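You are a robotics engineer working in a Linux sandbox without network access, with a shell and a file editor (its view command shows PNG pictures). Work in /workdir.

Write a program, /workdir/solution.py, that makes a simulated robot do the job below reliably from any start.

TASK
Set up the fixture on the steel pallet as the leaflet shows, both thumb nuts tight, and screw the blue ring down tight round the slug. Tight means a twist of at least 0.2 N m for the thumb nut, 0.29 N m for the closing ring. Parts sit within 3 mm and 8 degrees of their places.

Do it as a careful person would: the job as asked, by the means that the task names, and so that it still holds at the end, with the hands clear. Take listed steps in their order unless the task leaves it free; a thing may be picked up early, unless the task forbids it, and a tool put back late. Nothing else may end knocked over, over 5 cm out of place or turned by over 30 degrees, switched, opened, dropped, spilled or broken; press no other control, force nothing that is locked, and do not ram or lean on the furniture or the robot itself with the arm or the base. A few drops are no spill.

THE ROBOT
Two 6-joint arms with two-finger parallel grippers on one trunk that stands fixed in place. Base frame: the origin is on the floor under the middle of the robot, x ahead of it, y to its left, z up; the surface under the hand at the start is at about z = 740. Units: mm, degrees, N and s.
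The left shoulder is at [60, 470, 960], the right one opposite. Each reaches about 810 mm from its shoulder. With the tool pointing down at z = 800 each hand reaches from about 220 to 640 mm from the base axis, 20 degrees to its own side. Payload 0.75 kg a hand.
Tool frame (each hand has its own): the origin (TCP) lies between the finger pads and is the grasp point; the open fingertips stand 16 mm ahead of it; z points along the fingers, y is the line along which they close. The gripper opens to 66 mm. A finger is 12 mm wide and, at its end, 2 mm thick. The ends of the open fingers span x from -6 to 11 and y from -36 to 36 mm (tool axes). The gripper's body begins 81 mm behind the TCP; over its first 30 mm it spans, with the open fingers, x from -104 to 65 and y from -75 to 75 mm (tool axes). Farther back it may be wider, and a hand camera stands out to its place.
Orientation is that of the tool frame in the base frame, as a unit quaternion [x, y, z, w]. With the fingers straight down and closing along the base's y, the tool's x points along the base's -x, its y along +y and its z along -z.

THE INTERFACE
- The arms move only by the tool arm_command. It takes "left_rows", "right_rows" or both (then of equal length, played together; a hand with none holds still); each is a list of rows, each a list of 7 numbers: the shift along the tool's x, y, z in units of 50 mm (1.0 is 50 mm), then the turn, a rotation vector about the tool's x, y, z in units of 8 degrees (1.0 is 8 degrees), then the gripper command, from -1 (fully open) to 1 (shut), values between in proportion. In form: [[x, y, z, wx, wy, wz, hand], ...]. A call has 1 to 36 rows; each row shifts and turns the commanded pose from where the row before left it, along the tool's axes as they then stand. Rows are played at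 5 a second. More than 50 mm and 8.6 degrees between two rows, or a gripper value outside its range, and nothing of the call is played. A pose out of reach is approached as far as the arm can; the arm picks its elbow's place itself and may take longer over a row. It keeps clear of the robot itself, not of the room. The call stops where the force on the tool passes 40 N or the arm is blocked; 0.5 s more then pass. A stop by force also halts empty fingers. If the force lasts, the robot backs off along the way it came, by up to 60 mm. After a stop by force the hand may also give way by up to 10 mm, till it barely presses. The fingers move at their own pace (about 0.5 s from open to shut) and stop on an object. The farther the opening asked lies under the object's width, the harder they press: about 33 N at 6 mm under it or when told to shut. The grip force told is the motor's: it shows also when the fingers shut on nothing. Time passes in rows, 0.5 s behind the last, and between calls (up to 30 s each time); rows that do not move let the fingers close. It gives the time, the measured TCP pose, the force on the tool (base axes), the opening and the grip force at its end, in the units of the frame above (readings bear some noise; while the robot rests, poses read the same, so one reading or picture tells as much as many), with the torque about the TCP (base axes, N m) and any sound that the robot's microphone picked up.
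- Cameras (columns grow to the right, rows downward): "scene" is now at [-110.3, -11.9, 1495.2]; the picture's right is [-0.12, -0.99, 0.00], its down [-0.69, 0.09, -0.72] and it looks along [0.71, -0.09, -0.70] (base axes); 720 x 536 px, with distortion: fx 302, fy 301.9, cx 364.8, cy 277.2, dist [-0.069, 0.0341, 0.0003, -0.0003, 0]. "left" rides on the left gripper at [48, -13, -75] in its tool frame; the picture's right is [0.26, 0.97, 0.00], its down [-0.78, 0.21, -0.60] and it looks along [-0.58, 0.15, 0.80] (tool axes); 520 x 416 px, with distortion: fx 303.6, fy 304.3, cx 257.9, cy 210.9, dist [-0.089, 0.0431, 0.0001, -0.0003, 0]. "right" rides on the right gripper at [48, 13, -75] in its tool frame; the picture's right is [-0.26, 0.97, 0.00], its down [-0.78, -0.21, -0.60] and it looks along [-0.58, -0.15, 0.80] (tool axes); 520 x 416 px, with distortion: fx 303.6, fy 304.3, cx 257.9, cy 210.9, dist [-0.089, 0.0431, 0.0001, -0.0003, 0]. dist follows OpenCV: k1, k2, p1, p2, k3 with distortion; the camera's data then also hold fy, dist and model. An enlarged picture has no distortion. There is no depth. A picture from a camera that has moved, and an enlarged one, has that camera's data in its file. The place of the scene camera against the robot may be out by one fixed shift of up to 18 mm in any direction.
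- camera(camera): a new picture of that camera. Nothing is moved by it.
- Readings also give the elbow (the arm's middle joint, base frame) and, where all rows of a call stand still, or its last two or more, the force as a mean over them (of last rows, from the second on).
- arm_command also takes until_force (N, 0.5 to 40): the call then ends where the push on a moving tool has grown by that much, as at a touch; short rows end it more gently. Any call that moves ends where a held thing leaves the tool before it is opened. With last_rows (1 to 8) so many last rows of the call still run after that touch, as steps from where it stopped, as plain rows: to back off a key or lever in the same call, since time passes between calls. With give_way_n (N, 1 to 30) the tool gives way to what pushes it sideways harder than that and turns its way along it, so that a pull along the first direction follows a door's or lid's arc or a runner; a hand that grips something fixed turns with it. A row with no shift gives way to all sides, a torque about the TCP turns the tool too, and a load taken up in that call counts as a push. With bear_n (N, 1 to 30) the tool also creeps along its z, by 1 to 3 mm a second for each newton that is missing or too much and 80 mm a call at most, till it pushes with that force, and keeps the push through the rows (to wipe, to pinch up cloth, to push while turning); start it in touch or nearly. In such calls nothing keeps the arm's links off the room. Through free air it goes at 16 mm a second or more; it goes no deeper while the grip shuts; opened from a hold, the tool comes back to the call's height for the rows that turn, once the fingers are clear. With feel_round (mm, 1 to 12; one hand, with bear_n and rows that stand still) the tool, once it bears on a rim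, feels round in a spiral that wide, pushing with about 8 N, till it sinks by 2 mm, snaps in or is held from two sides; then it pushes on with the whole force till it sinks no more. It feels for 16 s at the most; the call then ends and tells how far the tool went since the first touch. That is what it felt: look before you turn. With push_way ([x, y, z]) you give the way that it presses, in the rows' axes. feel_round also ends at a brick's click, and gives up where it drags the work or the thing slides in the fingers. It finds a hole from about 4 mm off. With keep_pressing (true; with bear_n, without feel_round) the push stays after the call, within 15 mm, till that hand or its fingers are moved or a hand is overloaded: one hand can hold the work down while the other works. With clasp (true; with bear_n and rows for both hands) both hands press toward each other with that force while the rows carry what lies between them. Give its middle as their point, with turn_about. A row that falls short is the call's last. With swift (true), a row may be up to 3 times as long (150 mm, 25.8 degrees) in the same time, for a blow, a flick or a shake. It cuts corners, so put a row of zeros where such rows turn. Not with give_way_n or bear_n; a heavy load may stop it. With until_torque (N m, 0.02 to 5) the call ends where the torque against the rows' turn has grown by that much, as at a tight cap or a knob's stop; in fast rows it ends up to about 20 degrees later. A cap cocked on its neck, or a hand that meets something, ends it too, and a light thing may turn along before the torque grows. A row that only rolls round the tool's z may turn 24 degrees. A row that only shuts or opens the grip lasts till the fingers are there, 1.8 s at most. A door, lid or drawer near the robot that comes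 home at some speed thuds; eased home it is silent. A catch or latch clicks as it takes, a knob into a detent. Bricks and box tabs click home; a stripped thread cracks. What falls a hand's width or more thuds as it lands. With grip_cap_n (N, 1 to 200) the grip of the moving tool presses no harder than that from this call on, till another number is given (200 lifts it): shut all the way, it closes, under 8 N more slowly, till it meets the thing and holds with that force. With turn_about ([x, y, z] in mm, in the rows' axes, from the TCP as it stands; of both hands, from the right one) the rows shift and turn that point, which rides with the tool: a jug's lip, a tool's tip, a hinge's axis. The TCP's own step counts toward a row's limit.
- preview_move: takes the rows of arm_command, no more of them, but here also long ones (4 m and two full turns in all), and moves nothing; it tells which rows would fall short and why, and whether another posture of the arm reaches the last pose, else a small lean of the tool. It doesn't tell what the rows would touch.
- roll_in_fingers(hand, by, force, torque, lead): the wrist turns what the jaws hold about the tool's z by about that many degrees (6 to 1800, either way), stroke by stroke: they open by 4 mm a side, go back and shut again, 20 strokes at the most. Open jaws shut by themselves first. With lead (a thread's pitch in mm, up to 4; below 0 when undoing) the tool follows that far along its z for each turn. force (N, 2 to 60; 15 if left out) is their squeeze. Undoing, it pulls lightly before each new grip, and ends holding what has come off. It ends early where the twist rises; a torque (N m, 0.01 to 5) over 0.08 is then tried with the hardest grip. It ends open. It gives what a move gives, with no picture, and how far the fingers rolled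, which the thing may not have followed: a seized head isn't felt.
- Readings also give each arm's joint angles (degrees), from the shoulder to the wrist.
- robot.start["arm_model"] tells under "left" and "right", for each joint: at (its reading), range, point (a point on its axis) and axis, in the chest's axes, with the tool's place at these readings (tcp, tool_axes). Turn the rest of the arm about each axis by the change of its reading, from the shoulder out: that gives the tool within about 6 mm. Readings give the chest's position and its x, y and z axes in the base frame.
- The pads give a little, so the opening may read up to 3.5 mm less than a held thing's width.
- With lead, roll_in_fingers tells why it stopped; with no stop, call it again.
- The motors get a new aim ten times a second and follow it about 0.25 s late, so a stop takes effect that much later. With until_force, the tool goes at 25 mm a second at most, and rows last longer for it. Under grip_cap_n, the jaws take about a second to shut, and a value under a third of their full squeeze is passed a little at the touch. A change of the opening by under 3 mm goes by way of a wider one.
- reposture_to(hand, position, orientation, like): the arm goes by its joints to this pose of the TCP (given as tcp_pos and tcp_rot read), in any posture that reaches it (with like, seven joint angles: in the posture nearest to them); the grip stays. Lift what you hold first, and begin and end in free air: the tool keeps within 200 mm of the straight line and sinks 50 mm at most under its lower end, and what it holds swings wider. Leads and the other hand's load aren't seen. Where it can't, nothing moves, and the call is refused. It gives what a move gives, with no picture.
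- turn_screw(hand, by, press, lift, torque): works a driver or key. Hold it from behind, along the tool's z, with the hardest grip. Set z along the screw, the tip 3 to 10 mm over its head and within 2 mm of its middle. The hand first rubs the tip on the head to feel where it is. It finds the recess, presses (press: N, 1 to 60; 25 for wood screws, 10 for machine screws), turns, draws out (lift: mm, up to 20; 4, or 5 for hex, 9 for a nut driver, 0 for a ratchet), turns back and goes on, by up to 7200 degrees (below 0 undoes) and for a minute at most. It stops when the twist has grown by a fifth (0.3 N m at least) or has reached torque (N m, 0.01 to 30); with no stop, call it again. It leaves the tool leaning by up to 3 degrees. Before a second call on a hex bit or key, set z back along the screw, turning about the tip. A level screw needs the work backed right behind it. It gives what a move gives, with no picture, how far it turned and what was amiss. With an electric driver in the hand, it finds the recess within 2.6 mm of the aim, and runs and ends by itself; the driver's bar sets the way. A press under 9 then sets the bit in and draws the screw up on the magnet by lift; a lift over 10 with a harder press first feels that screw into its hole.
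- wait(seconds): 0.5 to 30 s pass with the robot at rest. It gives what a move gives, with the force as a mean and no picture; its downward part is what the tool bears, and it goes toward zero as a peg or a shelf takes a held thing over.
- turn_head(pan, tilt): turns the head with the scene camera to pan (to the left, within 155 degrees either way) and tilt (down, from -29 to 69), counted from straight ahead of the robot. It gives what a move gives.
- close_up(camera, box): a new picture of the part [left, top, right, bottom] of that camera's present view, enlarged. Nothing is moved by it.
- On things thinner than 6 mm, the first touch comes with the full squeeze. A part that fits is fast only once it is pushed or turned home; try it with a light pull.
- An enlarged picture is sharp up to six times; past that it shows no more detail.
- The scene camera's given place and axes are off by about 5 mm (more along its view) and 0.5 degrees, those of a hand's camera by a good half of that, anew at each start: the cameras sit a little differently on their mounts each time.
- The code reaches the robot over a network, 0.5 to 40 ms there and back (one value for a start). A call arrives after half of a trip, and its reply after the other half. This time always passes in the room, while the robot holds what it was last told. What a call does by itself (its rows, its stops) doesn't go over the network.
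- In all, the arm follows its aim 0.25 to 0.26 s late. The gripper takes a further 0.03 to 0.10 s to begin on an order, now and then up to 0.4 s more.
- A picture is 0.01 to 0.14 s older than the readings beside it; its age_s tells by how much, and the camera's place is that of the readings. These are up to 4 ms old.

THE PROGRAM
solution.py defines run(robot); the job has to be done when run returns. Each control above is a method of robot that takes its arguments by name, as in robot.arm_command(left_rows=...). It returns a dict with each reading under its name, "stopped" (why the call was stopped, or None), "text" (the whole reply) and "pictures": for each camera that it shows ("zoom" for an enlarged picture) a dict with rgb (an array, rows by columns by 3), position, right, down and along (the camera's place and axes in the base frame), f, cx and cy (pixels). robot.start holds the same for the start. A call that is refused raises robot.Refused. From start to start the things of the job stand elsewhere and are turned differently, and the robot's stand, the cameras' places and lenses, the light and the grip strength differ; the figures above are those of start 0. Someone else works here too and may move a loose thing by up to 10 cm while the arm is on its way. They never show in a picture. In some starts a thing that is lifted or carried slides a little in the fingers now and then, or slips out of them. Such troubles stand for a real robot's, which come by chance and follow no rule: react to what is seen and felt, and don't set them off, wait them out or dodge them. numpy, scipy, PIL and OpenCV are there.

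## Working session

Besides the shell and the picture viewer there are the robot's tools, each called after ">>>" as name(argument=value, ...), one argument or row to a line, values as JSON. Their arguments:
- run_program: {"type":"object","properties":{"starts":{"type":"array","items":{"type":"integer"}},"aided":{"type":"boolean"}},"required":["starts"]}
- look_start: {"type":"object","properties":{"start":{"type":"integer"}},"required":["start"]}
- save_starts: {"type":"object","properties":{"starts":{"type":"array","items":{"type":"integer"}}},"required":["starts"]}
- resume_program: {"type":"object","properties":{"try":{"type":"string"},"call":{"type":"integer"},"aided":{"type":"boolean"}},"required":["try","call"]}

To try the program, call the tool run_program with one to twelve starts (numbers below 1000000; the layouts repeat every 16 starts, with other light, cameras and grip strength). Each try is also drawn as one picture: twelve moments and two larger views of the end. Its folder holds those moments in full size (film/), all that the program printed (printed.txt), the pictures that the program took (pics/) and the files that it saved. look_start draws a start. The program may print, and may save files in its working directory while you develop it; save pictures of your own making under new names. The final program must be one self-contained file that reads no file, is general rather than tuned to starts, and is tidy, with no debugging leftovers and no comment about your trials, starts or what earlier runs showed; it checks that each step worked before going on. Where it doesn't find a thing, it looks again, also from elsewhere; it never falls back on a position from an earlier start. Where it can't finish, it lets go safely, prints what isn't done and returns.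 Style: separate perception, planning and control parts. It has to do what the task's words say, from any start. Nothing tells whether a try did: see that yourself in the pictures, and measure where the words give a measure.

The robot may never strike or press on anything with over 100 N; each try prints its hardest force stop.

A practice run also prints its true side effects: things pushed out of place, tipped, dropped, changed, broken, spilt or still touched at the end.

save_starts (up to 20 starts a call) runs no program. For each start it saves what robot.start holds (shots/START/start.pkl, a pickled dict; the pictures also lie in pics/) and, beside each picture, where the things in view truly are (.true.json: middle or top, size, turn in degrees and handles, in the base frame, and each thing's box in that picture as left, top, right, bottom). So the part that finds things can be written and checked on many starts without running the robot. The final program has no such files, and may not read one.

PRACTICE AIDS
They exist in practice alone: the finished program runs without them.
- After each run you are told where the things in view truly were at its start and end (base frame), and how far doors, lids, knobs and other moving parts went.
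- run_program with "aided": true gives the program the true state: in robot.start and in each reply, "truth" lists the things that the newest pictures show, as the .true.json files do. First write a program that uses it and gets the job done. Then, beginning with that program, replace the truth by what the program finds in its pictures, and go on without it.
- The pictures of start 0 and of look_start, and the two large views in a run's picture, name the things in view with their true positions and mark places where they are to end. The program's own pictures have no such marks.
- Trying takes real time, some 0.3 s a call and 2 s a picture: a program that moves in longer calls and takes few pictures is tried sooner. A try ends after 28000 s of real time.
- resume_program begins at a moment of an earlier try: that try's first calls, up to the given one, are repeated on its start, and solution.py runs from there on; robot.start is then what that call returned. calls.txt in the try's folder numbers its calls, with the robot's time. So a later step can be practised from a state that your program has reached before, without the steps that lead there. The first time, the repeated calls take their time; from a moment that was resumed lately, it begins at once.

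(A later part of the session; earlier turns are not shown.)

```bash
cd /workdir; cat src/a_geometry.py src/b_models.py
```

```text
"""Builds the slug fixture on the steel pallet with two soft arms.

The file has five parts: geometry (poses and part models), perception (fitting the
models to pictures), control (driving the arms), planning (grasps and paths) and the
job itself. Lengths are in mm, angles in degrees unless a name says otherwise.
"""
import functools
import itertools

import cv2
import numpy as np
from scipy.spatial import ConvexHull
from scipy.spatial.transform import Rotation


class Setback(Exception):
    """A step did not work."""


# =====================================================================================
# GEOMETRY
# =====================================================================================

X, Y, Z = np.eye(3)


def unit(v):
    v = np.asarray(v, float)
    return v / np.maximum(np.linalg.norm(v, axis=-1, keepdims=True), 1e-12)


def norm(v):
    return float(np.linalg.norm(v))


def frame(rotation=None, origin=(0, 0, 0)):
    pose = np.eye(4)
    if rotation is not None:
        pose[:3, :3] = rotation
    pose[:3, 3] = origin
    return pose


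def shift(x, y=None, z=None):
    return frame(origin=x if y is None else (x, y, z))


def turn(axis, angle, about=(0, 0, 0)):
    rotation = cv2.Rodrigues(unit(axis) * np.radians(angle))[0]
    return frame(rotation, np.asarray(about) - rotation @ about)


def inverse(pose):
    return frame(pose[:3, :3].T, -pose[:3, :3].T @ pose[:3, 3])


def carry(pose, points):
    return np.asarray(points) @ pose[:3, :3].T + pose[:3, 3]


def screw(twist, about):
    """The motion of a twist (shift, rotation vector in radians) about a point."""
    rotation = cv2.Rodrigues(np.asarray(twist[3:], float))[0]
    return frame(rotation, about + twist[:3] - rotation @ about)


def twist_to(start, end):
    """The twist about the origin of start that takes start to end."""
    rotation = Rotation.from_matrix(end[:3, :3] @ start[:3, :3].T)
    return np.concatenate([end[:3, 3] - start[:3, 3], rotation.as_rotvec()])


def between(start, end, share):
    return screw(share * twist_to(start, end), start[:3, 3]) @ start


def gap(start, end):
    """Distance and angle between two poses."""
    twist = twist_to(start, end)
    return norm(twist[:3]), np.degrees(norm(twist[3:]))


def angle_between(a, b):
    return float(np.degrees(np.arccos(np.clip(unit(a) @ unit(b), -1, 1))))


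def swing(a, b, about=(0, 0, 0)):
    """The smallest turn that takes direction a to direction b."""
    axis = np.cross(a, b)
    if norm(axis) < 1e-9:
        axis = np.cross(a, X if abs(unit(a)[0]) < 0.9 else Y)
    return turn(axis, angle_between(a, b), about)


def bearing(v):
    return float(np.degrees(np.arctan2(v[1], v[0])))


def heading(angle):
    return np.array([np.cos(np.radians(angle)), np.sin(np.radians(angle)), 0.0])


def wrapped(angle, period=360.0):
    return (angle + period / 2) % period - period / 2


def spread(shift_mm, turn_deg):
    """Standard deviations of a twist, from one or three numbers for each half."""
    return np.concatenate([np.broadcast_to(shift_mm, 3), np.radians(np.broadcast_to(turn_deg, 3))])


class Solid:
    """A convex piece, bounded by planes and perhaps by an upright cylinder, perhaps bored."""

    def __init__(self, normals, offsets, bevel=0.4, centre=(0, 0), outer=None, inner=None):
        self.normals, self.offsets = np.array(normals, float), np.array(offsets, float)
        self.bevel, self.centre, self.outer, self.inner = bevel, np.array(centre, float), outer, inner

    def distance(self, points):
        """A lower bound of the distance from the piece, below zero inside."""
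        result = (points @ self.normals.T - self.offsets).max(-1)
        if self.outer:
            radius = np.linalg.norm(points[..., :2] - self.centre, axis=-1)
            result = np.maximum(result, radius - self.outer)
            if self.inner:
                result = np.maximum(result, self.inner - radius)
        return result

    def _within(self, starts, ways, radius):
        rel = starts[:, :2] - self.centre
        a = np.maximum((ways[:, :2] ** 2).sum(1), 1e-9)
        b = (rel * ways[:, :2]).sum(1)
        root = np.sqrt(np.maximum(b * b - a * ((rel ** 2).sum(1) - radius ** 2), 0))
        return (-b - root) / a, (-b + root) / a

    def blocks(self, starts, eye, grow):
        """Which of the points the piece, grown by so much, hides from the eye."""
        ways = eye - starts
        slope = ways @ self.normals.T
        slope[np.abs(slope) < 1e-9] = 1e-9
        hit = (self.offsets + grow - starts @ self.normals.T) / slope
        enter = np.where(slope < 0, hit, 0).max(1).clip(0)
        leave = np.where(slope > 0, hit, 1).min(1).clip(None, 1)
        if self.outer:
            first, last = self._within(starts, ways, self.outer + grow)
            enter, leave = np.maximum(enter, first), np.minimum(leave, last)
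        length = leave - enter
        if self.inner:
            first, last = self._within(starts, ways, self.inner - grow)
            length = length - (np.minimum(leave, last) - np.maximum(enter, first)).clip(0)
        return length > 1e-6


class Shape:
    """A rigid thing: solids that fill it, points on its skin and edges that cameras see.

    An edge point is a row of place, tangent, the normals of its two faces, a weight and a
    flag for hollow edges, which show only where both faces do.
    """

    def __init__(self):
        self.solids, self.barrels, self.deck = [], [], None
        self.edges = np.zeros((0, 14))
        self.skin = np.zeros((0, 3))

    @property
    def middle(self):
        return (self.skin.min(0) + self.skin.max(0)) / 2

    @property
    def radius(self):
        return norm(self.skin.max(0) - self.skin.min(0)) / 2

    def _add_edges(self, points, tangents, face_a, face_b, weight, hollow):
        columns = [np.broadcast_to(c, points.shape) for c in (points, tangents, face_a, face_b)]
        extra = np.tile([weight, hollow], (len(points), 1))
        self.edges = np.vstack([self.edges, np.hstack(columns + [extra])])

    def line(self, start, end, face_a, face_b, weight=1.0, step=2.5):
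        start, end = np.array(start, float), np.array(end, float)
        count = int(np.clip(round(norm(end - start) / step), 2, 45))
        shares = (np.arange(count)[:, None] + 0.5) / count
        self._add_edges(start + shares * (end - start), unit(end - start), face_a, face_b, weight, 0)

    def circle(self, radius, z, face_a, face_b, centre=(0, 0), weight=1.0, hollow=0, half_angle=180):
        """A level circle or arc; faces are given by their (outward, upward) normals."""
        count = int(np.clip(round(radius * 1.6), 24, 48) * half_angle / 180)
        angles = np.radians(((np.arange(count) + 0.5) / count * 2 - 1) * half_angle + 90)
        out = np.stack([np.cos(angles), np.sin(angles), np.zeros(count)], 1)
        faces = [unit(out * face[0] + Z * face[1]) for face in (face_a, face_b)]
        self._add_edges(out * radius + (*centre, z), np.cross(Z, out), *faces, weight, hollow)

    def barrel(self, radius, low, high, centre=(0, 0), weight=1.0, half_angle=180):
        """A round wall, whose outline depends on where it is seen from."""
        self.barrels.append((radius, low, high, np.array(centre, float), weight, half_angle))

    def tube(self, outer, low, high, inner=None, centre=(0, 0), bevel=0.4, cut=None):
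        """A round solid; with cut, only its part beyond that y."""
        normals, offsets = [Z, -Z], [high, -low]
        if cut is not None:
            normals, offsets = normals + [-Y], offsets + [-cut]
        self.solids.append(Solid(normals, offsets, bevel, centre, outer, inner))
        levels = np.linspace(low, high, int((high - low) / 5) + 2)
        rings = [(outer, z) for z in levels]
        rings += [(r, z) for r in np.arange(inner or 0.1, outer - 2, 5) for z in (low, high)]
        for radius, z in rings:
            angles = np.linspace(0, 2 * np.pi, max(int(radius * 0.4 + 1) * 4, 8), endpoint=False)
            points = np.stack([np.cos(angles), np.sin(angles), 0 * angles], 1) * radius + (*centre, z)
            if cut is not None:
                points[:, 1] = np.maximum(points[:, 1], cut)
            self.skin = np.vstack([self.skin, points])

    def hull(self, corners, bevel=0.4, step=5.0):
        """A convex solid round the given corners."""
        corners = np.array(corners, float)
        hull = ConvexHull(corners)
        planes = np.unique(hull.equations.round(6), axis=0)
        self.solids.append(Solid(planes[:, :3], -planes[:, 3], bevel))
        skin = [corners]
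        for a, b, c in corners[hull.simplices]:
            count = int(max(norm(b - a), norm(c - a), norm(c - b)) / step) + 1
            i, j = np.triu_indices(count + 1)
            skin.append(a + np.outer(i / count, b - a) + np.outer((count - j) / count, c - a))
        skin = np.vstack(skin)
        keep = np.unique(np.round(skin / step), axis=0, return_index=True)[1]
        self.skin = np.vstack([self.skin, corners, skin[keep]])

    def box(self, low, high, step=5.0):
        self.hull(list(itertools.product(*zip(low, high))), step=step)

    def slab(self, length, width, low, high, foot_weight=0.4, step=5.0):
        """A box on the origin with its edges."""
        half = np.array([length / 2, width / 2, 0])
        self.box(-half + Z * low, half + Z * high, step)
        self.deck = high
        for side, along in ((X, Y), (Y, -X), (-X, -Y), (-Y, X)):
            start, end = (side - along) * half, (side + along) * half
            self.line(start + Z * high, end + Z * high, Z, side, step=step * 0.8)
            self.line(start + Z * low, end + Z * low, -Z, side, foot_weight, step * 0.8)
            self.line(end + Z * low, end + Z * high, side, along, foot_weight, step * 0.8)

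    def outline(self, eye):
        """Points, tangents and weights of the edges that face an eye given in the shape's frame."""
        to_eye = unit(eye - self.edges[:, :3])
        sees_a = (to_eye * self.edges[:, 6:9]).sum(1) > 0.05
        sees_b = (to_eye * self.edges[:, 9:12]).sum(1) > 0.05
        shown = self.edges[np.where(self.edges[:, 13] > 0, sees_a & sees_b, sees_a | sees_b)]
        rows = [shown[:, [0, 1, 2, 3, 4, 5, 12]]]
        for radius, low, high, centre, weight, half_angle in self.barrels:
            away = eye[:2] - centre
            if norm(away) < radius * 1.05:
                continue
            count = max(int((high - low) / 2), 3)
            levels = low + (np.arange(count) + 0.5) / count * (high - low)
            for sign in (-1, 1):
                angle = bearing(away) + sign * np.degrees(np.arccos(radius / norm(away)))
                if abs(wrapped(angle - 90)) <= half_angle:
                    x, y = centre + radius * heading(angle)[:2]
                    rows.append([[x, y, z, 0, 0, 1, weight] for z in levels])
        rows = np.vstack(rows)
        for solid in self.solids:
            rows = rows[~solid.blocks(rows[:, :3], eye, -solid.bevel)]
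        return rows[:, :3], rows[:, 3:6], rows[:, 6]

    def distance(self, points):
        return np.min([solid.distance(points) for solid in self.solids], axis=0)


# The kit. A part's origin is the middle of its foot and its z points up; a jaw's origin lies
# on the axis of its bore, with its back toward y.
BENCH_Z, BOARD_THICKNESS = 740.0, 18.0
BOARD_Z = BENCH_Z + BOARD_THICKNESS
BOARD_SIZE = np.array([539.0, 299.0])
PALLET_TOP, STUD_TOP, STUD_X, PIN_X = 22.0, 69.2, 62.0, 38.0
RISER_TOP, FLANGE_TOP, BOSS_TOP = 14.0, 12.0, 36.0
PIN_DEPTH, BORE_DEPTH, RING_Z = 16.0, 24.0, 60.0
HEIGHT = dict(pin=40.0, slug=58.0, nut=17.0, ring=30.0, jaw=38.0, riser=RISER_TOP, chuck=BOSS_TOP)
ROUND_KINDS, PLATES = ('pin', 'slug', 'nut', 'ring'), ('riser', 'chuck')
UP, DOWN, OUT, IN = (0, 1), (0, -1), (1, 0), (-1, 0)


def drill(shape, z, holes, face=UP):
    for (x, radius), sign in itertools.product(holes, (-1, 1)):
        shape.circle(radius, z, face, face, centre=(sign * x, 0), weight=1.5)


def make_pallet():
    shape = Shape()
    shape.slab(169.8, 99.8, 0, PALLET_TOP - 0.3)
    drill(shape, PALLET_TOP, [(PIN_X, 5.25)])
    for x in (-STUD_X, STUD_X):
        shape.tube(4.0, PALLET_TOP, STUD_TOP, centre=(x, 0), bevel=1.0)
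        shape.barrel(3.85, PALLET_TOP + 1, STUD_TOP - 2, (x, 0), 0.6)
        shape.circle(3.0, STUD_TOP, UP, (1, 1), (x, 0), 0.6)
    return shape


def make_plate(thickness):
    shape = Shape()
    shape.slab(149.7, 55.8, 0.2, thickness - 0.1)
    for z, face in ((thickness - 0.1, UP), (0.2, DOWN)):
        drill(shape, z, [(PIN_X, 5.43), (STUD_X, 4.78)], face)
    return shape


def make_chuck():
    shape = make_plate(FLANGE_TOP)
    shape.tube(23.0, FLANGE_TOP, BOSS_TOP, 18.5, bevel=1.3)
    shape.barrel(23.0, FLANGE_TOP + 8, BOSS_TOP - 2, weight=0.5)
    shape.circle(21.85, BOSS_TOP, UP, (1, 1), weight=0.8)
    shape.circle(19.65, BOSS_TOP, UP, (-1, 1), weight=0.6)
    shape.circle(18.45, BOSS_TOP - 1.2, IN, (-1, 1), weight=0.8)
    shape.circle(22.7, FLANGE_TOP, UP, OUT, weight=0.5, hollow=1)
    return shape


def make_rod(radius, length, chamfer, depth):
    shape = Shape()
    shape.tube(radius, 0, length, bevel=chamfer + 0.2)
    shape.skin = np.vstack([shape.skin, np.outer(np.arange(6, length - 4, 7), Z)])
    shape.barrel(radius, depth, length - depth, weight=0.7)
    for end, face, sign in ((length, UP, 1), (0, DOWN, -1)):
        shape.circle(radius - chamfer, end, face, (1, sign))
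        shape.circle(radius, end - sign * depth, OUT, (1, sign), weight=0.7)
    return shape


def make_nut():
    shape = Shape()
    shape.tube(13.0, 5.0, 17.0, 4.3, bevel=1.0)
    shape.tube(8.0, 0.0, 7.0, 4.3, bevel=1.0)
    shape.barrel(12.9, 6.0, 15.5)
    shape.barrel(8.0, 0.5, 4.5, weight=0.5)
    shape.circle(12.25, 17.0, UP, (1, 1))
    shape.circle(12.9, 5.7, DOWN, OUT)
    shape.circle(7.95, 0.4, DOWN, OUT, weight=0.7)
    for end, face, sign in ((17.0, UP, 1), (0.0, DOWN, -1)):
        shape.circle(5.04, end, face, (-1, sign))
        shape.circle(4.3, end - sign * 0.9, (-1, sign), (-1, sign), weight=0.7)
    return shape


def make_ring():
    shape = Shape()
    shape.tube(29.0, 0.0, 26.0, 23.3, bevel=1.3)
    shape.tube(27.0, 24.0, 30.0, 14.1, bevel=1.3)
    shape.barrel(29.0, 2.0, 24.0)
    shape.circle(25.85, 30.0, UP, (1, 1))
    shape.circle(14.8, 30.0, UP, (-1, 1))
    shape.circle(14.1, 29.0, IN, (-1, 1), weight=0.6)
    shape.circle(28.5, 0.5, OUT, DOWN)
    shape.circle(24.0, 0.0, DOWN, DOWN)
    return shape


def make_jaw():
    outer, inner, cut, top = 18.1, 13.0, 2.0, 38.0
    shape = Shape()
    shape.tube(outer, 0, top, inner, bevel=0.8, cut=cut)
    shape.barrel(outer, 1, top - 1, half_angle=83)
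    for end, face, sign, bore in ((top, UP, 1, 14.55), (0.0, DOWN, -1, inner)):
        shape.circle(outer, end - sign * 0.7, OUT, (1, sign), half_angle=83)
        shape.circle(outer - 0.75, end, face, (1, sign), half_angle=83, weight=0.3)
        shape.circle(bore, end, face, (-1, max(sign, 0)), half_angle=81)
    shape.circle(inner, top - 1.5, IN, (-1, 1), half_angle=81, weight=0.7)
    for sign in (-1, 1):
        far, near = (sign * np.sqrt(radius ** 2 - cut ** 2) for radius in (outer, inner))
        shape.line((far, cut, 1), (far, cut, top - 1), -Y, sign * X, step=2)
        shape.line((near, cut, 1), (near, cut, top - 2), -Y, -sign * X, 0.4, step=2)
        shape.line((near, cut, 0), (far - 0.7 * sign, cut, 0), -Y, -Z, step=1.5)
        shape.line((near + 1.5 * sign, cut, top), (far - 0.7 * sign, cut, top), -Y, Z, step=1.5)
    return shape


def make_board():
    shape = Shape()
    shape.slab(*BOARD_SIZE, -BOARD_THICKNESS, -0.5, 0.3, step=10)
    shape.deck = 0.0
    return shape


def make_holder():
    shape = Shape()
    shape.slab(79.8, 27.8, 0, 19.8)
    drill(shape, 19.8, [(23.0, 5.5)])
    return shape


def make_finger(side):
    """One finger in the tool's frame when the gripper is shut."""
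    def section(z):
        back = 16.0 - z
        wide, inner, outer = 5.05 + 0.308 * back, 0.065 * back, 0.3 + 0.262 * back
        return [np.array([2.55 + a * (wide - c), side * b, z])
                for a in (1, -1) for b, c in ((inner, 0), (outer, 0.06 * back))]

    shape, tip, waist = Shape(), section(16.0), section(-24.0)
    shape.hull(tip + section(-40.0), bevel=1.0, step=3)
    shape.hull(section(-36.0) + [(x, side * y, z) for x in (-22, 27) for y in (7.5, 30) for z in (-50, -81)], step=8)
    shape.line(tip[0], waist[0], -side * Y, unit((1, 0, 0.3)), step=1.5)
    shape.line(tip[2], waist[2], -side * Y, unit((-1, 0, 0.3)), step=1.5)
    shape.line(tip[1], waist[1], unit((0, side, 0.3)), unit((1, 0, 0.3)), step=1.5)
    shape.line(tip[0], tip[2], -side * Y, Z, 2.0, step=1.0)
    return shape


def make_palm():
    """The gripper's body with its cameras."""
    shape = Shape()
    shape.box((-28, -92, -125), (40, 92, -81), 12)
    shape.box((-110, -30, -175), (30, 30, -102), 12)
    shape.box((46, -30, -105), (70, 30, -68), 8)
    return shape


def trunk_distance(points):
    """How far points are from the robot's platform and the pedestals of its arms."""
    x, y, z = points.T
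    return np.minimum(np.maximum(x - 180, z - 842), np.maximum(np.hypot(x - 60, np.abs(y) - 470) - 130, z - 1000))


SHAPES = dict(pallet=make_pallet(), riser=make_plate(RISER_TOP), chuck=make_chuck(), nut=make_nut(),
              pin=make_rod(5.0, 40.0, 1.25, 1.4), slug=make_rod(12.5, 58.0, 1.4, 1.7), ring=make_ring(),
              jaw=make_jaw(), board=make_board(), holder=make_holder(), palm=make_palm())
FINGERS = {side: make_finger(side) for side in (-1, 1)}
```

```bash
cd /workdir; cat src/c_vision.py
```

```text
# =====================================================================================
# PERCEPTION
# =====================================================================================

class Body:
    """A shape at a pose in the world; sigma tells how uncertain the pose of a loose one is."""

    def __init__(self, kind, pose, shape=None):
        self.kind, self.pose, self.shape = kind, pose, shape or SHAPES[kind]
        self.sigma, self.loose, self.seen = None, False, 0.7

    @property
    def middle(self):
        return carry(self.pose, self.shape.middle)

    @property
    def axis(self):
        return self.pose[:3, 2]

    @property
    def skin(self):
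        return carry(self.pose, self.shape.skin)

    def distance(self, points):
        return self.shape.distance(carry(inverse(self.pose), points))

    def at(self, pose):
        return Body(self.kind, pose, self.shape)


class View:
    """An undistorted picture and the pose of its camera."""

    BINS = 12

    def __init__(self, picture):
        self.rgb = np.ascontiguousarray(picture['rgb'])
        self.f, self.centre = picture['f'], np.array([picture['cx'], picture['cy']])
        axes = np.array([picture['right'], picture['down'], picture['along']], float).T
        u, _, vt = np.linalg.svd(axes)
        self.pose = frame(u @ vt, picture['position'])
        self.size = np.array(self.rgb.shape[1::-1])
        self.tone = cv2.GaussianBlur(np.log(self.rgb.astype(np.float32) + 30), (0, 0), 0.8)
        self._maps, self._padded = {}, (None, None)

    @property
    def eye(self):
        return self.pose[:3, 3]

    def project(self, points):
        local = (points - self.eye) @ self.pose[:3, :3]
        depth = np.maximum(local[..., 2], 1e-3)
        return local[..., :2] / depth[..., None] * self.f + self.centre, depth

    def rays(self, pixels):
        flat = (np.asarray(pixels, float) - self.centre) / self.f
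        return np.concatenate([flat, np.ones(flat.shape[:-1] + (1,))], -1) @ self.pose[:3, :3].T

    def on_level(self, pixels, z):
        rays = self.rays(pixels)
        return self.eye + rays * ((z - self.eye[2]) / rays[..., 2:])

    def contains(self, pixels, margin=3):
        return ((pixels > margin) & (pixels < self.size - 1 - margin)).all(-1)

    def sample(self, image, pixels):
        pixels = np.asarray(pixels, np.float32)
        return cv2.remap(image, pixels, None, cv2.INTER_LINEAR, borderMode=cv2.BORDER_REPLICATE)

    def edge_maps(self, cell):
        """How much like an edge each cell of so many pixels looks, for each direction."""
        if 1 not in self._maps:
            gx, gy = (cv2.Scharr(self.tone, cv2.CV_32F, 1 - k, k, scale=1 / 32) for k in (0, 1))
            xx, xy, yy = (cv2.GaussianBlur((a * b).mean(2), (0, 0), 0.8) for a, b in ((gx, gx), (gx, gy), (gy, gy)))
            sharp = np.sqrt(np.hypot(xx - yy, 2 * xy))
            sharp = (sharp - 0.6 * cv2.GaussianBlur(sharp, (0, 0), 3)).clip(0)
            strength = sharp / (sharp + 0.008)
            way = np.arctan2(2 * xy, xx - yy)
            self._maps[1] = np.stack([strength * np.cos(way - np.float32(2 * np.pi * k / self.BINS)).clip(0) ** 4
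                                      for k in range(self.BINS)])
        if cell not in self._maps:
            kernel = cv2.getStructuringElement(cv2.MORPH_ELLIPSE, (cell // 2 * 2 + 1,) * 2)
            self._maps[cell] = np.stack([cv2.GaussianBlur(cv2.dilate(m, kernel), (0, 0), cell / 3)[::cell, ::cell]
                                         for m in self._maps[1]])
        return self._maps[cell]

    def slide(self, pixels, bins, weights, reach, cell):
        """Sums of the edge likeness of some points, for all shifts of up to reach cells across the picture."""
        if self._padded[0] != (reach, cell):
            maps = np.pad(self.edge_maps(cell), ((0, 0), (reach, reach), (reach, reach)), constant_values=0.15)
            self._padded = (reach, cell), np.lib.stride_tricks.sliding_window_view(maps, (2 * reach + 1,) * 2, (1, 2))
        windows = self._padded[1]
        u, v = np.round(pixels / cell).astype(int).clip(0, np.array(windows.shape[2:0:-1]) - 1).T
        return np.tensordot(weights.astype(np.float32), windows[bins, v, u], 1)


class Trace:
    """The edge points of a body that a view should show, with other bodies in the way."""

    def __init__(self, view, body, others=(), margin=3):
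        points, tangents, weights = body.shape.outline(carry(inverse(body.pose), view.eye))
        self.view, self.body, self.total = view, body, weights.sum()
        world = carry(body.pose, points)
        pixels, depth = view.project(world)
        keep = np.flatnonzero(view.contains(pixels, margin) & (depth > 15))
        for other in others:
            if other is not body and len(keep):
                keep = keep[~hidden(world[keep], view.eye, other)]
        self.local, self.weights, self.pixels = points[keep], weights[keep], pixels[keep]
        self.scale = view.f / depth[keep]
        along = view.project(world[keep] + 0.1 * tangents[keep] @ body.pose[:3, :3].T)[0] - self.pixels
        self.normals = unit(along)[:, ::-1] * (1, -1)

    def __len__(self):
        return len(self.weights)

    @property
    def bins(self):
        angles = np.arctan2(self.normals[:, 1], self.normals[:, 0])
        return np.round(angles / np.pi * View.BINS).astype(int) % View.BINS

    def match(self, reach_mm, reach_px):
        """Finds for each point the likeliest sharp edge across it."""
        reach = np.minimum(reach_px + reach_mm * self.scale, 40)
        steps = np.arange(-int(reach.max()) - 4, int(reach.max()) + 5)
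        across = self.pixels[:, None] + steps[:, None] * self.normals[:, None]
        along = self.normals[:, None, ::-1] * (1.2, -1.2)
        tone = sum(self.view.sample(self.view.tone, across + k * along) for k in (-1, 0, 1)) / 3
        slope = np.sqrt(((tone[:, 2:] - tone[:, :-2]) ** 2).mean(2)) / 2
        before, here, after = slope[:, 2:-4], slope[:, 3:-3], slope[:, 4:-2]
        sharp = here - 0.7 * np.minimum(slope[:, :-6], slope[:, 6:])
        strength = (sharp / (sharp.clip(0) + 0.012)).clip(0) * ((here >= before) & (here > after))
        steps = steps[4:-4]
        merit = strength * np.exp(-(steps / reach[:, None]) ** 2) * (np.abs(steps) <= reach[:, None])
        rows, best = np.arange(len(self)), merit.argmax(1)
        a, b, c = before[rows, best], here[rows, best], after[rows, best]
        self.offsets = steps[best] + (0.5 * (c - a) / np.maximum(2 * b - a - c, 1e-9)).clip(-0.5, 0.5)
        self.strength = np.where(merit[rows, best] > 0, strength[rows, best], 0)
        self.found = self.pixels + self.offsets[:, None] * self.normals
        return self

    def support(self):
        """The weight of the points that lie on an edge of the picture."""
        if not len(self):
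            return 0.0
        self.match(0.25, 1.2)
        close = np.exp(-(self.offsets / (0.9 + 0.22 * self.scale)) ** 2)
        return float((self.weights * close * ((self.strength - 0.12) / 0.3).clip(0, 1)).sum())


def hidden(points, eye, body):
    ways = unit(eye - points)
    rel = body.middle - points
    beside = np.linalg.norm(rel - ways * (rel * ways).sum(1, keepdims=True).clip(0), axis=1)
    result = np.zeros(len(points), bool)
    near = np.flatnonzero(beside < body.shape.radius)
    if len(near) and not (body.kind == 'palm' and norm(eye - body.middle) < body.shape.radius):
        back = inverse(body.pose)
        starts, eye = carry(back, points[near] + 2.5 * ways[near]), carry(back, eye)
        result[near] = np.any([solid.blocks(starts, eye, 0.3) for solid in body.shape.solids], axis=0)
    return result


class Freedom:
    """Bodies and views that may move together in a fit, and how far that is expected."""

    def __init__(self, members, about, sigma, axes=None):
        self.members, self.about = list(members), np.array(about, float)
        self.twist = np.zeros(6)
        basis = np.kron(np.eye(2), np.eye(3) if axes is None else axes)
        self.covariance = basis @ (np.diag(sigma ** 2) if sigma.ndim == 1 else sigma) @ basis.T
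        self.information = np.linalg.inv(self.covariance)

    def holds(self, member):
        return any(member is m for m in self.members)

    def move(self, twist):
        motion = screw(twist, self.about)
        for member in self.members:
            member.pose = motion @ member.pose
        self.about = self.about + twist[:3]
        self.twist = self.twist + twist

    def state(self):
        return [member.pose for member in self.members], self.twist, self.about, self.covariance

    def restore(self, state):
        poses, self.twist, self.about, self.covariance = state
        for member, pose in zip(self.members, poses):
            member.pose = pose

    def surprise(self):
        return float(self.twist @ self.information @ self.twist)


FINE = ((0.7, 2.0), (0.4, 1.5), (0.3, 1.2))
WIDE = ((2.0, 4.0), (1.2, 3.0)) + FINE


def fit(views, bodies, freedoms, others=(), rounds=WIDE):
    """Moves the freedoms until the bodies' edges lie on those of the views."""
    fit_pairs([(view, body, others) for view in views for body in bodies], freedoms, rounds)


def fit_pairs(pairs, freedoms, rounds):
    prior = np.zeros((6 * len(freedoms),) * 2)
    for i, freedom in enumerate(freedoms):
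        prior[6 * i:6 * i + 6, 6 * i:6 * i + 6] = freedom.information
    normal = prior
    for reach_mm, reach_px in rounds:
        traces = [Trace(view, body, others) for view, body, others in pairs
                  if any(f.holds(view) != f.holds(body) for f in freedoms)]
        traces = [trace.match(reach_mm, reach_px) for trace in traces if len(trace) > 3]
        for width in (0.8, 0.5, 0.35):
            normal, pull = prior.copy(), -prior @ np.concatenate([f.twist for f in freedoms])
            for trace in traces:
                view, points = trace.view, carry(trace.body.pose, trace.local)
                pixels, depth = view.project(points)
                misses = ((trace.found - pixels) * trace.normals).sum(1)
                slant = (trace.normals * (pixels - view.centre)).sum(1, keepdims=True)
                push = np.hstack([trace.normals * view.f, -slant]) / depth[:, None] @ view.pose[:3, :3].T
                rows = np.hstack([(f.holds(trace.body) - f.holds(view))
                                  * np.hstack([push, np.cross(points - f.about, push)]) for f in freedoms])
                tolerance = width * (reach_px + reach_mm * trace.scale)
                weights = trace.weights * trace.strength / (1 + (misses / tolerance) ** 2) ** 2
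                weights = weights / (0.8 + 0.3 * trace.scale) ** 2
                normal += rows.T @ (rows * weights[:, None])
                pull += rows.T @ (weights * misses)
            step = np.linalg.solve(normal, pull)
            for i, freedom in enumerate(freedoms):
                freedom.move(step[6 * i:6 * i + 6])
    covariance = np.linalg.inv(normal)
    for i, freedom in enumerate(freedoms):
        freedom.covariance = covariance[6 * i:6 * i + 6, 6 * i:6 * i + 6]


def agreement(views, body, others=()):
    """The share of a body's visible edges that the views confirm, and the share that is visible."""
    traces = [Trace(view, body, others) for view in views]
    shown = sum(trace.weights.sum() for trace in traces)
    visible = max(trace.weights.sum() / max(trace.total, 1) for trace in traces)
    return sum(trace.support() for trace in traces) / max(shown, 8), visible


def support(views, bodies, others):
    """The weight of the bodies' edges that the views confirm."""
    return sum(Trace(view, body, others).support() for view in views for body in bodies)


def levelled(move, way):
    """The level move that looks like a given one to an eye that looks down this way."""
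    return move - unit(way) * move[2] / min(unit(way)[2], -0.3)


def best_shifts(view, bodies, others, reach_mm, count=1, cell_mm=1.0):
    """The shifts across the view that best lay the bodies' edges on the picture's."""
    traces = [t for t in (Trace(view, body, others) for body in bodies) if len(t)]
    if not traces:
        return []
    scale = np.median(np.concatenate([trace.scale for trace in traces]))
    cell = int(np.clip(round(scale * cell_mm), 2, 8))
    reach = int(reach_mm * scale / cell) + 1
    sums = sum(view.slide(trace.pixels, trace.bins, trace.weights, reach, cell) for trace in traces)
    sums = sums / max(sum(trace.weights.sum() for trace in traces), 20)
    rows, columns = np.nonzero(sums >= cv2.dilate(sums, np.ones((5, 5))))
    middle = np.mean(np.vstack([trace.pixels for trace in traces]), 0)
    result = []
    for i in np.argsort(-sums[rows, columns])[:count]:
        rays = view.rays([middle, middle + cell * np.array([columns[i] - reach, rows[i] - reach])])
        result.append((float(sums[rows[i], columns[i]]), (unit(rays[1]) * norm(rays[0]) - rays[0]) * view.f / scale))
    return result


def best_twists(view, traces, freedom, trials, random, cell=4):
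    """Twists of a freedom, which holds the view, that lay the traces well on the picture's edges."""
    points = np.vstack([carry(trace.body.pose, trace.local) for trace in traces])
    bins, weights = (np.concatenate([getattr(trace, name) for trace in traces]) for name in ('bins', 'weights'))
    step = len(points) // 400 + 1
    points, bins, weights = points[::step], bins[::step], weights[::step] * step

    def pixels(twist):
        return view.project(carry(inverse(screw(twist, freedom.about)), points))[0]

    drift = np.stack([(pixels(1e-3 * way) - pixels(0 * way)).mean(0) / 1e-3 for way in np.eye(6)], 1)
    doubt = drift @ freedom.covariance @ drift.T
    gain = freedom.covariance @ drift.T @ np.linalg.inv(doubt)
    reach = int(min(3.5 * np.sqrt(doubt.diagonal().max()) / cell + 3, 24))
    found = []
    for trial in [np.zeros(6), *random.multivariate_normal(np.zeros(6), freedom.covariance, trials)]:
        trial = trial - gain @ drift @ trial
        sums = view.slide(pixels(trial), bins, weights, reach, cell)
        row, column = np.unravel_index(sums.argmax(), sums.shape)
        found.append((sums.max(), trial + gain @ (cell * np.array([column - reach, row - reach]))))
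    chosen = []
    for _, twist in sorted(found, key=lambda entry: -entry[0]):
        if len(chosen) < 2 + trials // 50 and all(np.abs(pixels(twist) - pixels(other)).mean() > 2 for other in chosen):
            chosen.append(twist)
    return chosen
```

```bash
cd /workdir; cat src/d_survey.py
```

```text
def stitch(views, f):
    """One picture from several that were taken from the same place."""
    corners = np.vstack([(np.array([(4, 4), view.size - 5]) - view.centre) / view.f * f for view in views])
    low, high = corners.min(0), corners.max(0)
    grid = np.stack(np.meshgrid(*(np.arange(a, b) for a, b in zip(low, high))), -1)
    total, weights = np.zeros(grid.shape[:2] + (3,), np.float32), np.zeros(grid.shape[:2], np.float32)
    for view in views:
        pixels = grid / f * view.f + view.centre
        weight = np.minimum(pixels, view.size - 1 - pixels).min(-1).clip(0, 12).astype(np.float32)
        colours = view.sample(cv2.GaussianBlur(view.rgb, (0, 0), 0.4 * view.f / f), pixels).astype(np.float32)
        shared = (weight > 0) & (weights > 0)
        if shared.any():
            colours *= np.median((total[shared] / weights[shared, None] + 1) / (colours[shared] + 1))
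        total += colours * weight[..., None]
        weights += weight
    right, down, along = views[0].pose[:3, :3].T
    return View(dict(rgb=(total / weights.clip(1e-3)[..., None]).clip(0, 255).astype(np.uint8), f=f,
                     cx=-low[0], cy=-low[1], right=right, down=down, along=along, position=views[0].eye))


def blur(image, size):
    """A wide Gaussian blur, worked out on a smaller copy."""
    step = max(1.0, size / 3)
    small = cv2.resize(image, None, fx=1 / step, fy=1 / step, interpolation=cv2.INTER_AREA)
    return cv2.resize(cv2.GaussianBlur(small, (0, 0), size / step), image.shape[::-1], interpolation=cv2.INTER_CUBIC)


def colour_maps(view, wood):
    """How well each pixel has each colour of the kit, given the colour of the wood in that light."""
    rgb = np.log((cv2.GaussianBlur(view.rgb, (0, 0), 0.8).astype(np.float32) + 4) / (wood + 4).astype(np.float32))
    light, cool, red = rgb.mean(2), rgb[..., 2] - rgb[..., 0], rgb[..., 0] - rgb[..., 1]

    def ramp(values, zero, one):
        return ((values - zero) / (one - zero)).clip(0, 1)

    return dict(blue=ramp(cool, 0.75, 1.1) * ramp(light, -2.4, -1.9),
                gold=ramp(cool, -0.3, -0.55) * ramp(light, -2.2, -1.7),
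                black=ramp(light, -0.9, -1.3) * ramp(cool, 1.1, 0.8) * ramp(cool, -0.8, -0.5),
                steel=ramp(cool, 0.08, 0.2) * ramp(cool, 0.95, 0.7) * ramp(light, -1.3, -0.9) * ramp(red, 0.1, 0.04),
                paper=ramp(cool, 0.12, 0.25) * ramp(cool, 0.95, 0.7) * ramp(light, -0.05, 0.1),
                wood=ramp(np.abs(cool + 0.03), 0.3, 0.18) * ramp(light, -1.1, -0.8))


COLOUR = dict(pallet='steel', holder='blue', riser='gold', chuck='steel', ring='blue', slug='steel',
              jaw='black', nut='gold', pin='steel')
CLEAR_SCORE = dict(pallet=0.45, holder=0.7, riser=0.75, chuck=0.7, ring=0.66, slug=0.6, jaw=0.65, nut=0.7, pin=0.6)


def face_points(view, body, others):
    """Pixels of the body's skin that should show its own colour; bare metal shows it facing up."""
    skin = body.skin
    if COLOUR[body.kind] == 'steel':
        skin = skin[body.distance(skin + 2.5 * Z) > 2.2]
    skin = skin[::max(1, len(skin) // 120)]
    if len(skin) and body.kind not in ('jaw', 'ring'):
        skin = skin + 0.12 * (skin.mean(0) - skin)
    for other in others:
        if other is not body and len(skin):
            skin = skin[~hidden(skin, view.eye, other)]
    return view.project(skin)[0]


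def colour_share(view, colours, body, others):
    pixels = face_points(view, body, others)
    pixels = pixels[view.contains(pixels)]
    return float(view.sample(colours[COLOUR[body.kind]], pixels[None]).mean()) if len(pixels) > 2 else 0.0


def stances(kind, level):
    """Ways that a part may rest, as turns about its middle: the plain ones first, then the odd ones."""
    if kind in ROUND_KINDS:
        rod = kind in ('pin', 'slug')
        tilts = ((0,), (90,), (70,)) if rod else ((0,), (18, 34, 48, 180), (65, 90, 115, 135, 155))
        steps = {0: 1, 180: 1, 90: 18 if rod else 24}
        yaws = lambda tilt: np.linspace(0, 180 if rod and tilt == 90 else 360, steps.get(tilt, 16), endpoint=False)
        return [turn(Z, yaw) @ turn(Y, tilt) for tilt in tilts[level] for yaw in yaws(tilt)]
    if kind == 'jaw':
        tilts = ([turn(X, 0)], [turn(X, 90), turn(X, -90)],
                 [turn(X, 180)] + [turn(X, -90) @ turn(Z, roll) for roll in (-35, 35)])[level]
        return [turn(Z, yaw) @ tilt for tilt in tilts for yaw in range(0, 360, 15)]
    tilts = ([turn(X, 0)], [turn(axis, sign * angle) for axis, angle in ((Y, 12), (X, 22)) for sign in (-1, 1)],
             [turn(X, 90), turn(X, -90), turn(X, 38), turn(X, -38), turn(X, 160), turn(X, -160)])[level]
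    return [turn(Z, yaw) @ tilt for tilt in tilts for yaw in range(0, 180, 5)]


def grounds_among(bodies):
    return [body for body in bodies if body.shape.deck is not None and not body.loose]


def ground_levels(points, grounds):
    """The height of the bench or of the highest of the grounds under each point."""
    floor = np.full(len(points), BENCH_Z)
    for ground in grounds:
        local = carry(inverse(ground.pose), points)
        local[:, 2] = ground.shape.deck - 4
        inside = ground.shape.solids[0].distance(local) < -0.8
        floor = np.where(inside, np.maximum(floor, ground.pose[2, 3] + ground.shape.deck), floor)
    return floor


def rest_height(body, grounds):
    """How far a body is above where it would first touch the ground."""
    skin = body.skin
    return float((skin[:, 2] - ground_levels(skin, grounds)).min())


def rest_poses(body, eye, grounds):
    """The places along the line of sight where a body could rest: on a ground or beside it."""
    way = unit(body.middle - eye)
    way = way / -way[2]
    start = shift(way * (body.skin[:, 2].min() - BENCH_Z)) @ body.pose
    lifts = np.arange(0.0, 46.0, 2.0)
    heights = np.array([rest_height(body.at(shift(-way * lift) @ start), grounds) for lift in lifts])
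    free = heights > -1.5
    firsts = np.flatnonzero(free & ~np.r_[False, free[:-1]])
    poses = [shift(-way * (lifts[i] - heights[i] * (heights[i] < 2.5))) @ start for i in firsts]
    return poses or [body.pose]


def overlap(body, others):
    """How deep a body lies in any of the others."""
    skin = body.skin
    near = [other for other in others if other is not body
            and norm(other.middle - body.middle) < other.shape.radius + body.shape.radius]
    return max([0.0] + [-min(other.distance(skin).min(), body.distance(other.skin).min()) for other in near])


def cover(view, bodies):
    """A mask of the pixels that the bodies take up."""
    mask = np.zeros(view.rgb.shape[:2], np.uint8)
    for body in bodies:
        for solid in body.shape.solids:
            skin = body.shape.skin[solid.distance(body.shape.skin) < 0.5]
            pixels = view.project(carry(body.pose, skin))[0].clip(-5000, 5000)
            cv2.fillConvexPoly(mask, cv2.convexHull(pixels.round().astype(np.int32)), 1)
    return mask


class Finder:
    """Looks for parts in one view of the bench."""

    def __init__(self, view, board=None, refuted=()):
        self.view, self.board, self.refuted = view, board, refuted
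        self.scale = view.f / norm(view.on_level(view.size / 2, BOARD_Z) - view.eye)
        self.colours = colour_maps(view, self.wood_colour())
        self.paper = self.printed_sheets()
        self.bench = self.bench_top()
        self.claimed = np.zeros(view.rgb.shape[:2], np.float32)

    def wood_colour(self):
        grid = np.stack(np.meshgrid(np.linspace(-1, 1, 40), np.linspace(-1, 1, 24)), -1).reshape(-1, 2)
        if self.board:
            pixels = self.view.project(carry(self.board.pose, np.c_[grid * (BOARD_SIZE / 2 - 15), 0 * grid[:, 0]]))[0]
        else:
            pixels = self.view.size / 2 * (1 + 0.6 * grid)
        return np.median(self.view.sample(self.view.rgb, pixels[None])[0], axis=0)

    def printed_sheets(self):
        """A mask of the leaflets, whose pictures look like parts."""
        sheets = np.zeros(self.view.rgb.shape[:2], np.uint8)
        white = cv2.morphologyEx((self.colours['paper'] > 0.5).astype(np.uint8), cv2.MORPH_CLOSE, np.ones((5, 5)))
        for contour in cv2.findContours(white, cv2.RETR_EXTERNAL, cv2.CHAIN_APPROX_SIMPLE)[0]:
            if cv2.contourArea(contour) > (50 * self.scale) ** 2 and contour[:, 0, 1].min() < 0.06 * self.view.size[1]:
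                cv2.fillConvexPoly(sheets, cv2.convexHull(contour), 1)
        return sheets

    def bench_top(self):
        """A mask of the bench, with all that stands on it."""
        wood = (np.maximum(self.colours['wood'], self.colours['gold']) > 0.5).astype(np.uint8)
        wood = cv2.morphologyEx(cv2.morphologyEx(wood, cv2.MORPH_OPEN, np.ones((3, 3))), cv2.MORPH_CLOSE, np.ones((7, 7)))
        contour = max(cv2.findContours(wood, cv2.RETR_EXTERNAL, cv2.CHAIN_APPROX_SIMPLE)[0], key=cv2.contourArea)
        return cv2.fillConvexPoly(np.zeros_like(wood), cv2.convexHull(contour), 1)

    def off_board(self, points):
        if not self.board:
            return np.zeros(len(points))
        return (np.abs(carry(inverse(self.board.pose), points)[:, :2]) - BOARD_SIZE / 2).max(1).clip(0)

    def spots(self, kind, known, count=5):
        """Points round which the part's colour gathers and no known thing accounts for it."""
        taken = cover(self.view, [body for body in known if body.kind != 'board'])
        colour = self.colours[COLOUR[kind]] * cv2.erode(self.bench & ~(taken | self.paper), np.ones((5, 5)))
        size = dict(nut=7, jaw=11, ring=16, holder=16).get(kind, 24) * self.scale
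        mass = blur(colour, size) - 0.8 * blur(colour, 2.5 * size)
        rows, columns = np.nonzero((mass >= cv2.dilate(mass, np.ones((int(2 * size) + 1,) * 2))) & (mass > 0.04))
        points = self.view.on_level(np.stack([columns, rows], 1), BOARD_Z + 10)
        return points[np.argsort(-mass[rows, columns] / (1 + (self.off_board(points) / 70) ** 2))][:count]

    def grid(self, step):
        """Points all over the bench near the board. Polished rods mirror the wood and make no spots."""
        half = BOARD_SIZE / 2 + 110
        xy = np.stack(np.meshgrid(*(np.arange(-h, h + step / 2, step) for h in half)), -1).reshape(-1, 2)
        points = carry(self.board.pose, np.c_[xy, np.full(len(xy), 10.0)])
        return points[self.view.contains(self.view.project(points)[0], 10)]

    def credit(self, body, known):
        """How believable a pose is by its colour and its place, from 0 to 1."""
        foot = self.view.project(body.middle * (1, 1, 0) + Z * body.skin[:, 2].min())[0][None, None]
        if self.view.sample(self.paper, foot).any() or overlap(body, known) > 12:
            return 0.0
        colour = colour_share(self.view, self.colours, body, known)
        far = np.clip((self.off_board(body.middle[None])[0] - 45) / 40, 0, 1)
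        pixels = Trace(self.view, body).pixels
        borrowed = self.view.sample(self.claimed, pixels[None]).mean() if len(pixels) else 0.0
        doubts = sum(other.kind == body.kind and norm(other.middle - body.middle) < 8
                     and abs(other.axis @ body.axis) > 0.97 for other in self.refuted)
        return min(1.0, 0.45 + 0.8 * colour) * (1 - 0.25 * far) * min(1.0, 1.15 - 0.7 * borrowed) * 0.8 ** doubts

    def guesses(self, kind, level, known):
        """Rough poses of a part, the likeliest first."""
        view, shape, rod = self.view, SHAPES[kind], kind in ('pin', 'slug')
        points, reach = (self.grid(90), 52) if rod else (self.spots(kind, known), 8 + 0.4 * shape.radius)
        result = []
        for point, stance in itertools.product(points, stances(kind, level)):
            body, way = Body(kind, shift(point) @ stance @ shift(-shape.middle)), unit(point - view.eye)
            body.pose = shift(way / way[2] * (BOARD_Z - 10 * (level > 0) - body.skin[:, 2].min())) @ body.pose
            cell = 0.9 + shape.radius / 70
            for score, move in best_shifts(view, [body], [], reach, 5 if rod and not level else 2, cell):
                result.append((score, body.at(shift(levelled(move, way)) @ body.pose)))
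        result = sorted(result, key=lambda entry: -entry[0])[:120]
        result = sorted([(score * self.credit(body, known), body) for score, body in result], key=lambda entry: -entry[0])
        chosen = []
        for score, body in result:
            if score and sum(norm(body.middle - other.middle) < 15 for other in chosen) < (6 if level else 2):
                chosen.append(body)
        return chosen[:12]

    def refine(self, rough, level, known):
        """Fits a rough pose, keeping the part on its ground; gives the best score and body."""
        view, best = self.view, (0.0, rough)
        grounds = grounds_among(known)
        tilt = 0.05 if level == 0 else 10
        for pose in rest_poses(rough, view.eye, grounds):
            body = rough.at(pose)
            for rounds in (WIDE[:3], FINE):
                fit([view], [body], [Freedom([body], body.middle, spread((6, 6, 0.1), (tilt, tilt, 8)))], known, rounds)
                body.pose = min(rest_poses(body, view.eye, grounds), key=lambda p: gap(p, body.pose)[0])
            share, visible = agreement([view], body, known)
            score = share * visible / (0.75 + 0.25 * visible) * self.credit(body, known) * (overlap(body, known) < 3.5)
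            best = max(best, (score - 0.03 * level, body), key=lambda entry: entry[0])
        return best

    def polish(self, best, level, known):
        """Tries the fit again from poses round the best one."""
        for axis, angle in itertools.product((X, Y, Z), (-1, 1)):
            body = best[1]
            rough = body.at(turn(body.pose[:3, :3] @ axis, angle * 250 / body.shape.radius, body.middle) @ body.pose)
            best = max(best, self.refine(rough, level, known), key=lambda entry: entry[0])
        return best

    def find_in(self, seat, known):
        """The likeliest pose of a part in the guide of a seat, with its score."""
        view, best = self.view, (0.0, None)
        for height in np.arange(0, seat.entry + 3, 4.0):
            body = Body(seat.kind, shift(height * Z) @ seat.pose)
            fit([view], [body], [Freedom([body], body.middle, spread((0.4, 0.4, 2.5), 1.0))], known)
            colour = colour_share(view, self.colours, body, known)
            best = max(best, (agreement([view], body, known)[0] * min(1.0, 0.3 + colour), body), key=lambda entry: entry[0])
        return best

    def find(self, kind, known):
        """The likeliest pose of a part of this kind that is not among the known things, with its score."""
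        best, sure = (0.0, None), CLEAR_SCORE[kind]
        self.claimed[:] = 0
        for body in known:
            for pixel in Trace(self.view, body, known).pixels:
                cv2.circle(self.claimed, tuple(pixel.round().astype(int)), round(1.5 * self.scale), 1.0, -1)
        for level in range(3):
            found = (0.0, None)
            for rough in self.guesses(kind, level, known):
                found = max(found, self.refine(rough, level, known), key=lambda entry: entry[0])
                if found[0] > sure + 0.06:
                    break
            if level and found[0] > max(0.3, best[0] - 0.15):
                found = self.polish(found, level, known)
            best = max(best, found, key=lambda entry: entry[0])
            if best[0] > sure:
                break
        return best


def locate_kit(view):
    """Finds the pallet and the board, and corrects the view's pose by their known sizes."""
    finder, start, best = Finder(view), view.pose, (0.0,)
    for rough in finder.guesses('pallet', 0, [])[:4]:
        for climb in (0, 14, -14):
            view.pose = shift(Z * climb) @ start
            pixel = finder.view.project(shift(Z * climb)[:3, 3] + rough.middle)[0]
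            middle = view.on_level(pixel, BOARD_Z + rough.shape.middle[2])
            pallet = rough.at(shift(middle - rough.middle) @ rough.pose)
            fit([view], [pallet], [Freedom([pallet], middle, spread((6, 6, 0.01), (0.01, 0.01, 5)))])
            board = Body('board', pallet.pose)
            move = best_shifts(view, [board], [pallet], 45, cell_mm=2.0)[0][1]
            board.pose = shift(view.on_level(view.project(board.pose[:3, 3] + move)[0], BOARD_Z) * (1, 1, 0)
                               - board.pose[:3, 3] * (1, 1, 0)) @ board.pose
            freedoms = [Freedom([body], body.middle, spread((15, 15, 0.01), (0.01, 0.01, 2))) for body in (pallet, board)]
            freedoms.append(Freedom([view], view.eye, spread((0.01, 0.01, 12), (0.4, 0.4, 0.01))))
            fit([view], [pallet, board], freedoms, [pallet], ((4, 4),) + WIDE)
            score = min(agreement([view], body, [pallet])[0] for body in (pallet, board))
            best = max(best, (score, view.pose, pallet, board), key=lambda entry: entry[0])
        if best[0] > 0.65:
            break
    view.pose = best[1] if best[0] else start
    return best[2:] if best[0] > 0.45 else None


class Terrain:
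    """How high unknown things beside the board may stand, judged by their outlines in one view."""

    CELL = 5.0

    def __init__(self, finder, known):
        view, colours = finder.view, finder.colours
        strange = (np.maximum(colours['wood'], colours['gold']) < 0.4) & (cv2.erode(finder.bench, np.ones((15, 15))) > 0)
        strange = (strange | (finder.paper > 0)) & (cv2.dilate(cover(view, known), np.ones((9, 9))) == 0)
        strange = cv2.morphologyEx(strange.astype(np.uint8), cv2.MORPH_OPEN, np.ones((3, 3)))
        gap_px = int(14 * finder.scale)
        strange = cv2.morphologyEx(strange, cv2.MORPH_CLOSE, np.ones((gap_px, 3)))
        self.corner = finder.board.middle[:2] - 480
        xy = self.corner + self.CELL * np.stack(np.meshgrid(np.arange(192), np.arange(192), indexing='ij'), -1)
        feet = view.project(np.dstack([xy, np.full(xy.shape[:2], BENCH_Z)]))[0]
        rising = view.contains(feet)
        self.heights = np.zeros(xy.shape[:2], np.float32)
        for height in range(0, 280, 6):
            pixels = view.project(np.dstack([xy, np.full(xy.shape[:2], BENCH_Z + height)]))[0]
            rising &= view.sample(strange, pixels) > 0
            self.heights[rising] = height + 6
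        tall = cv2.dilate(self.heights * (self.heights > 14), np.ones((3, 3)))
        inward = cv2.distanceTransform((tall > 0).astype(np.uint8), cv2.DIST_L2, 3) * self.CELL
        self.heights = BENCH_Z + np.minimum(tall, 10 + 3.5 * inward)

    def clearance(self, points):
        cells = ((points[:, :2] - self.corner) / self.CELL).round().astype(int).clip(0, 191)
        heights = self.heights[cells[:, 0], cells[:, 1]]
        return (points[:, 2] - heights) * np.where(heights > BENCH_Z, 0.6, 1.0)
```

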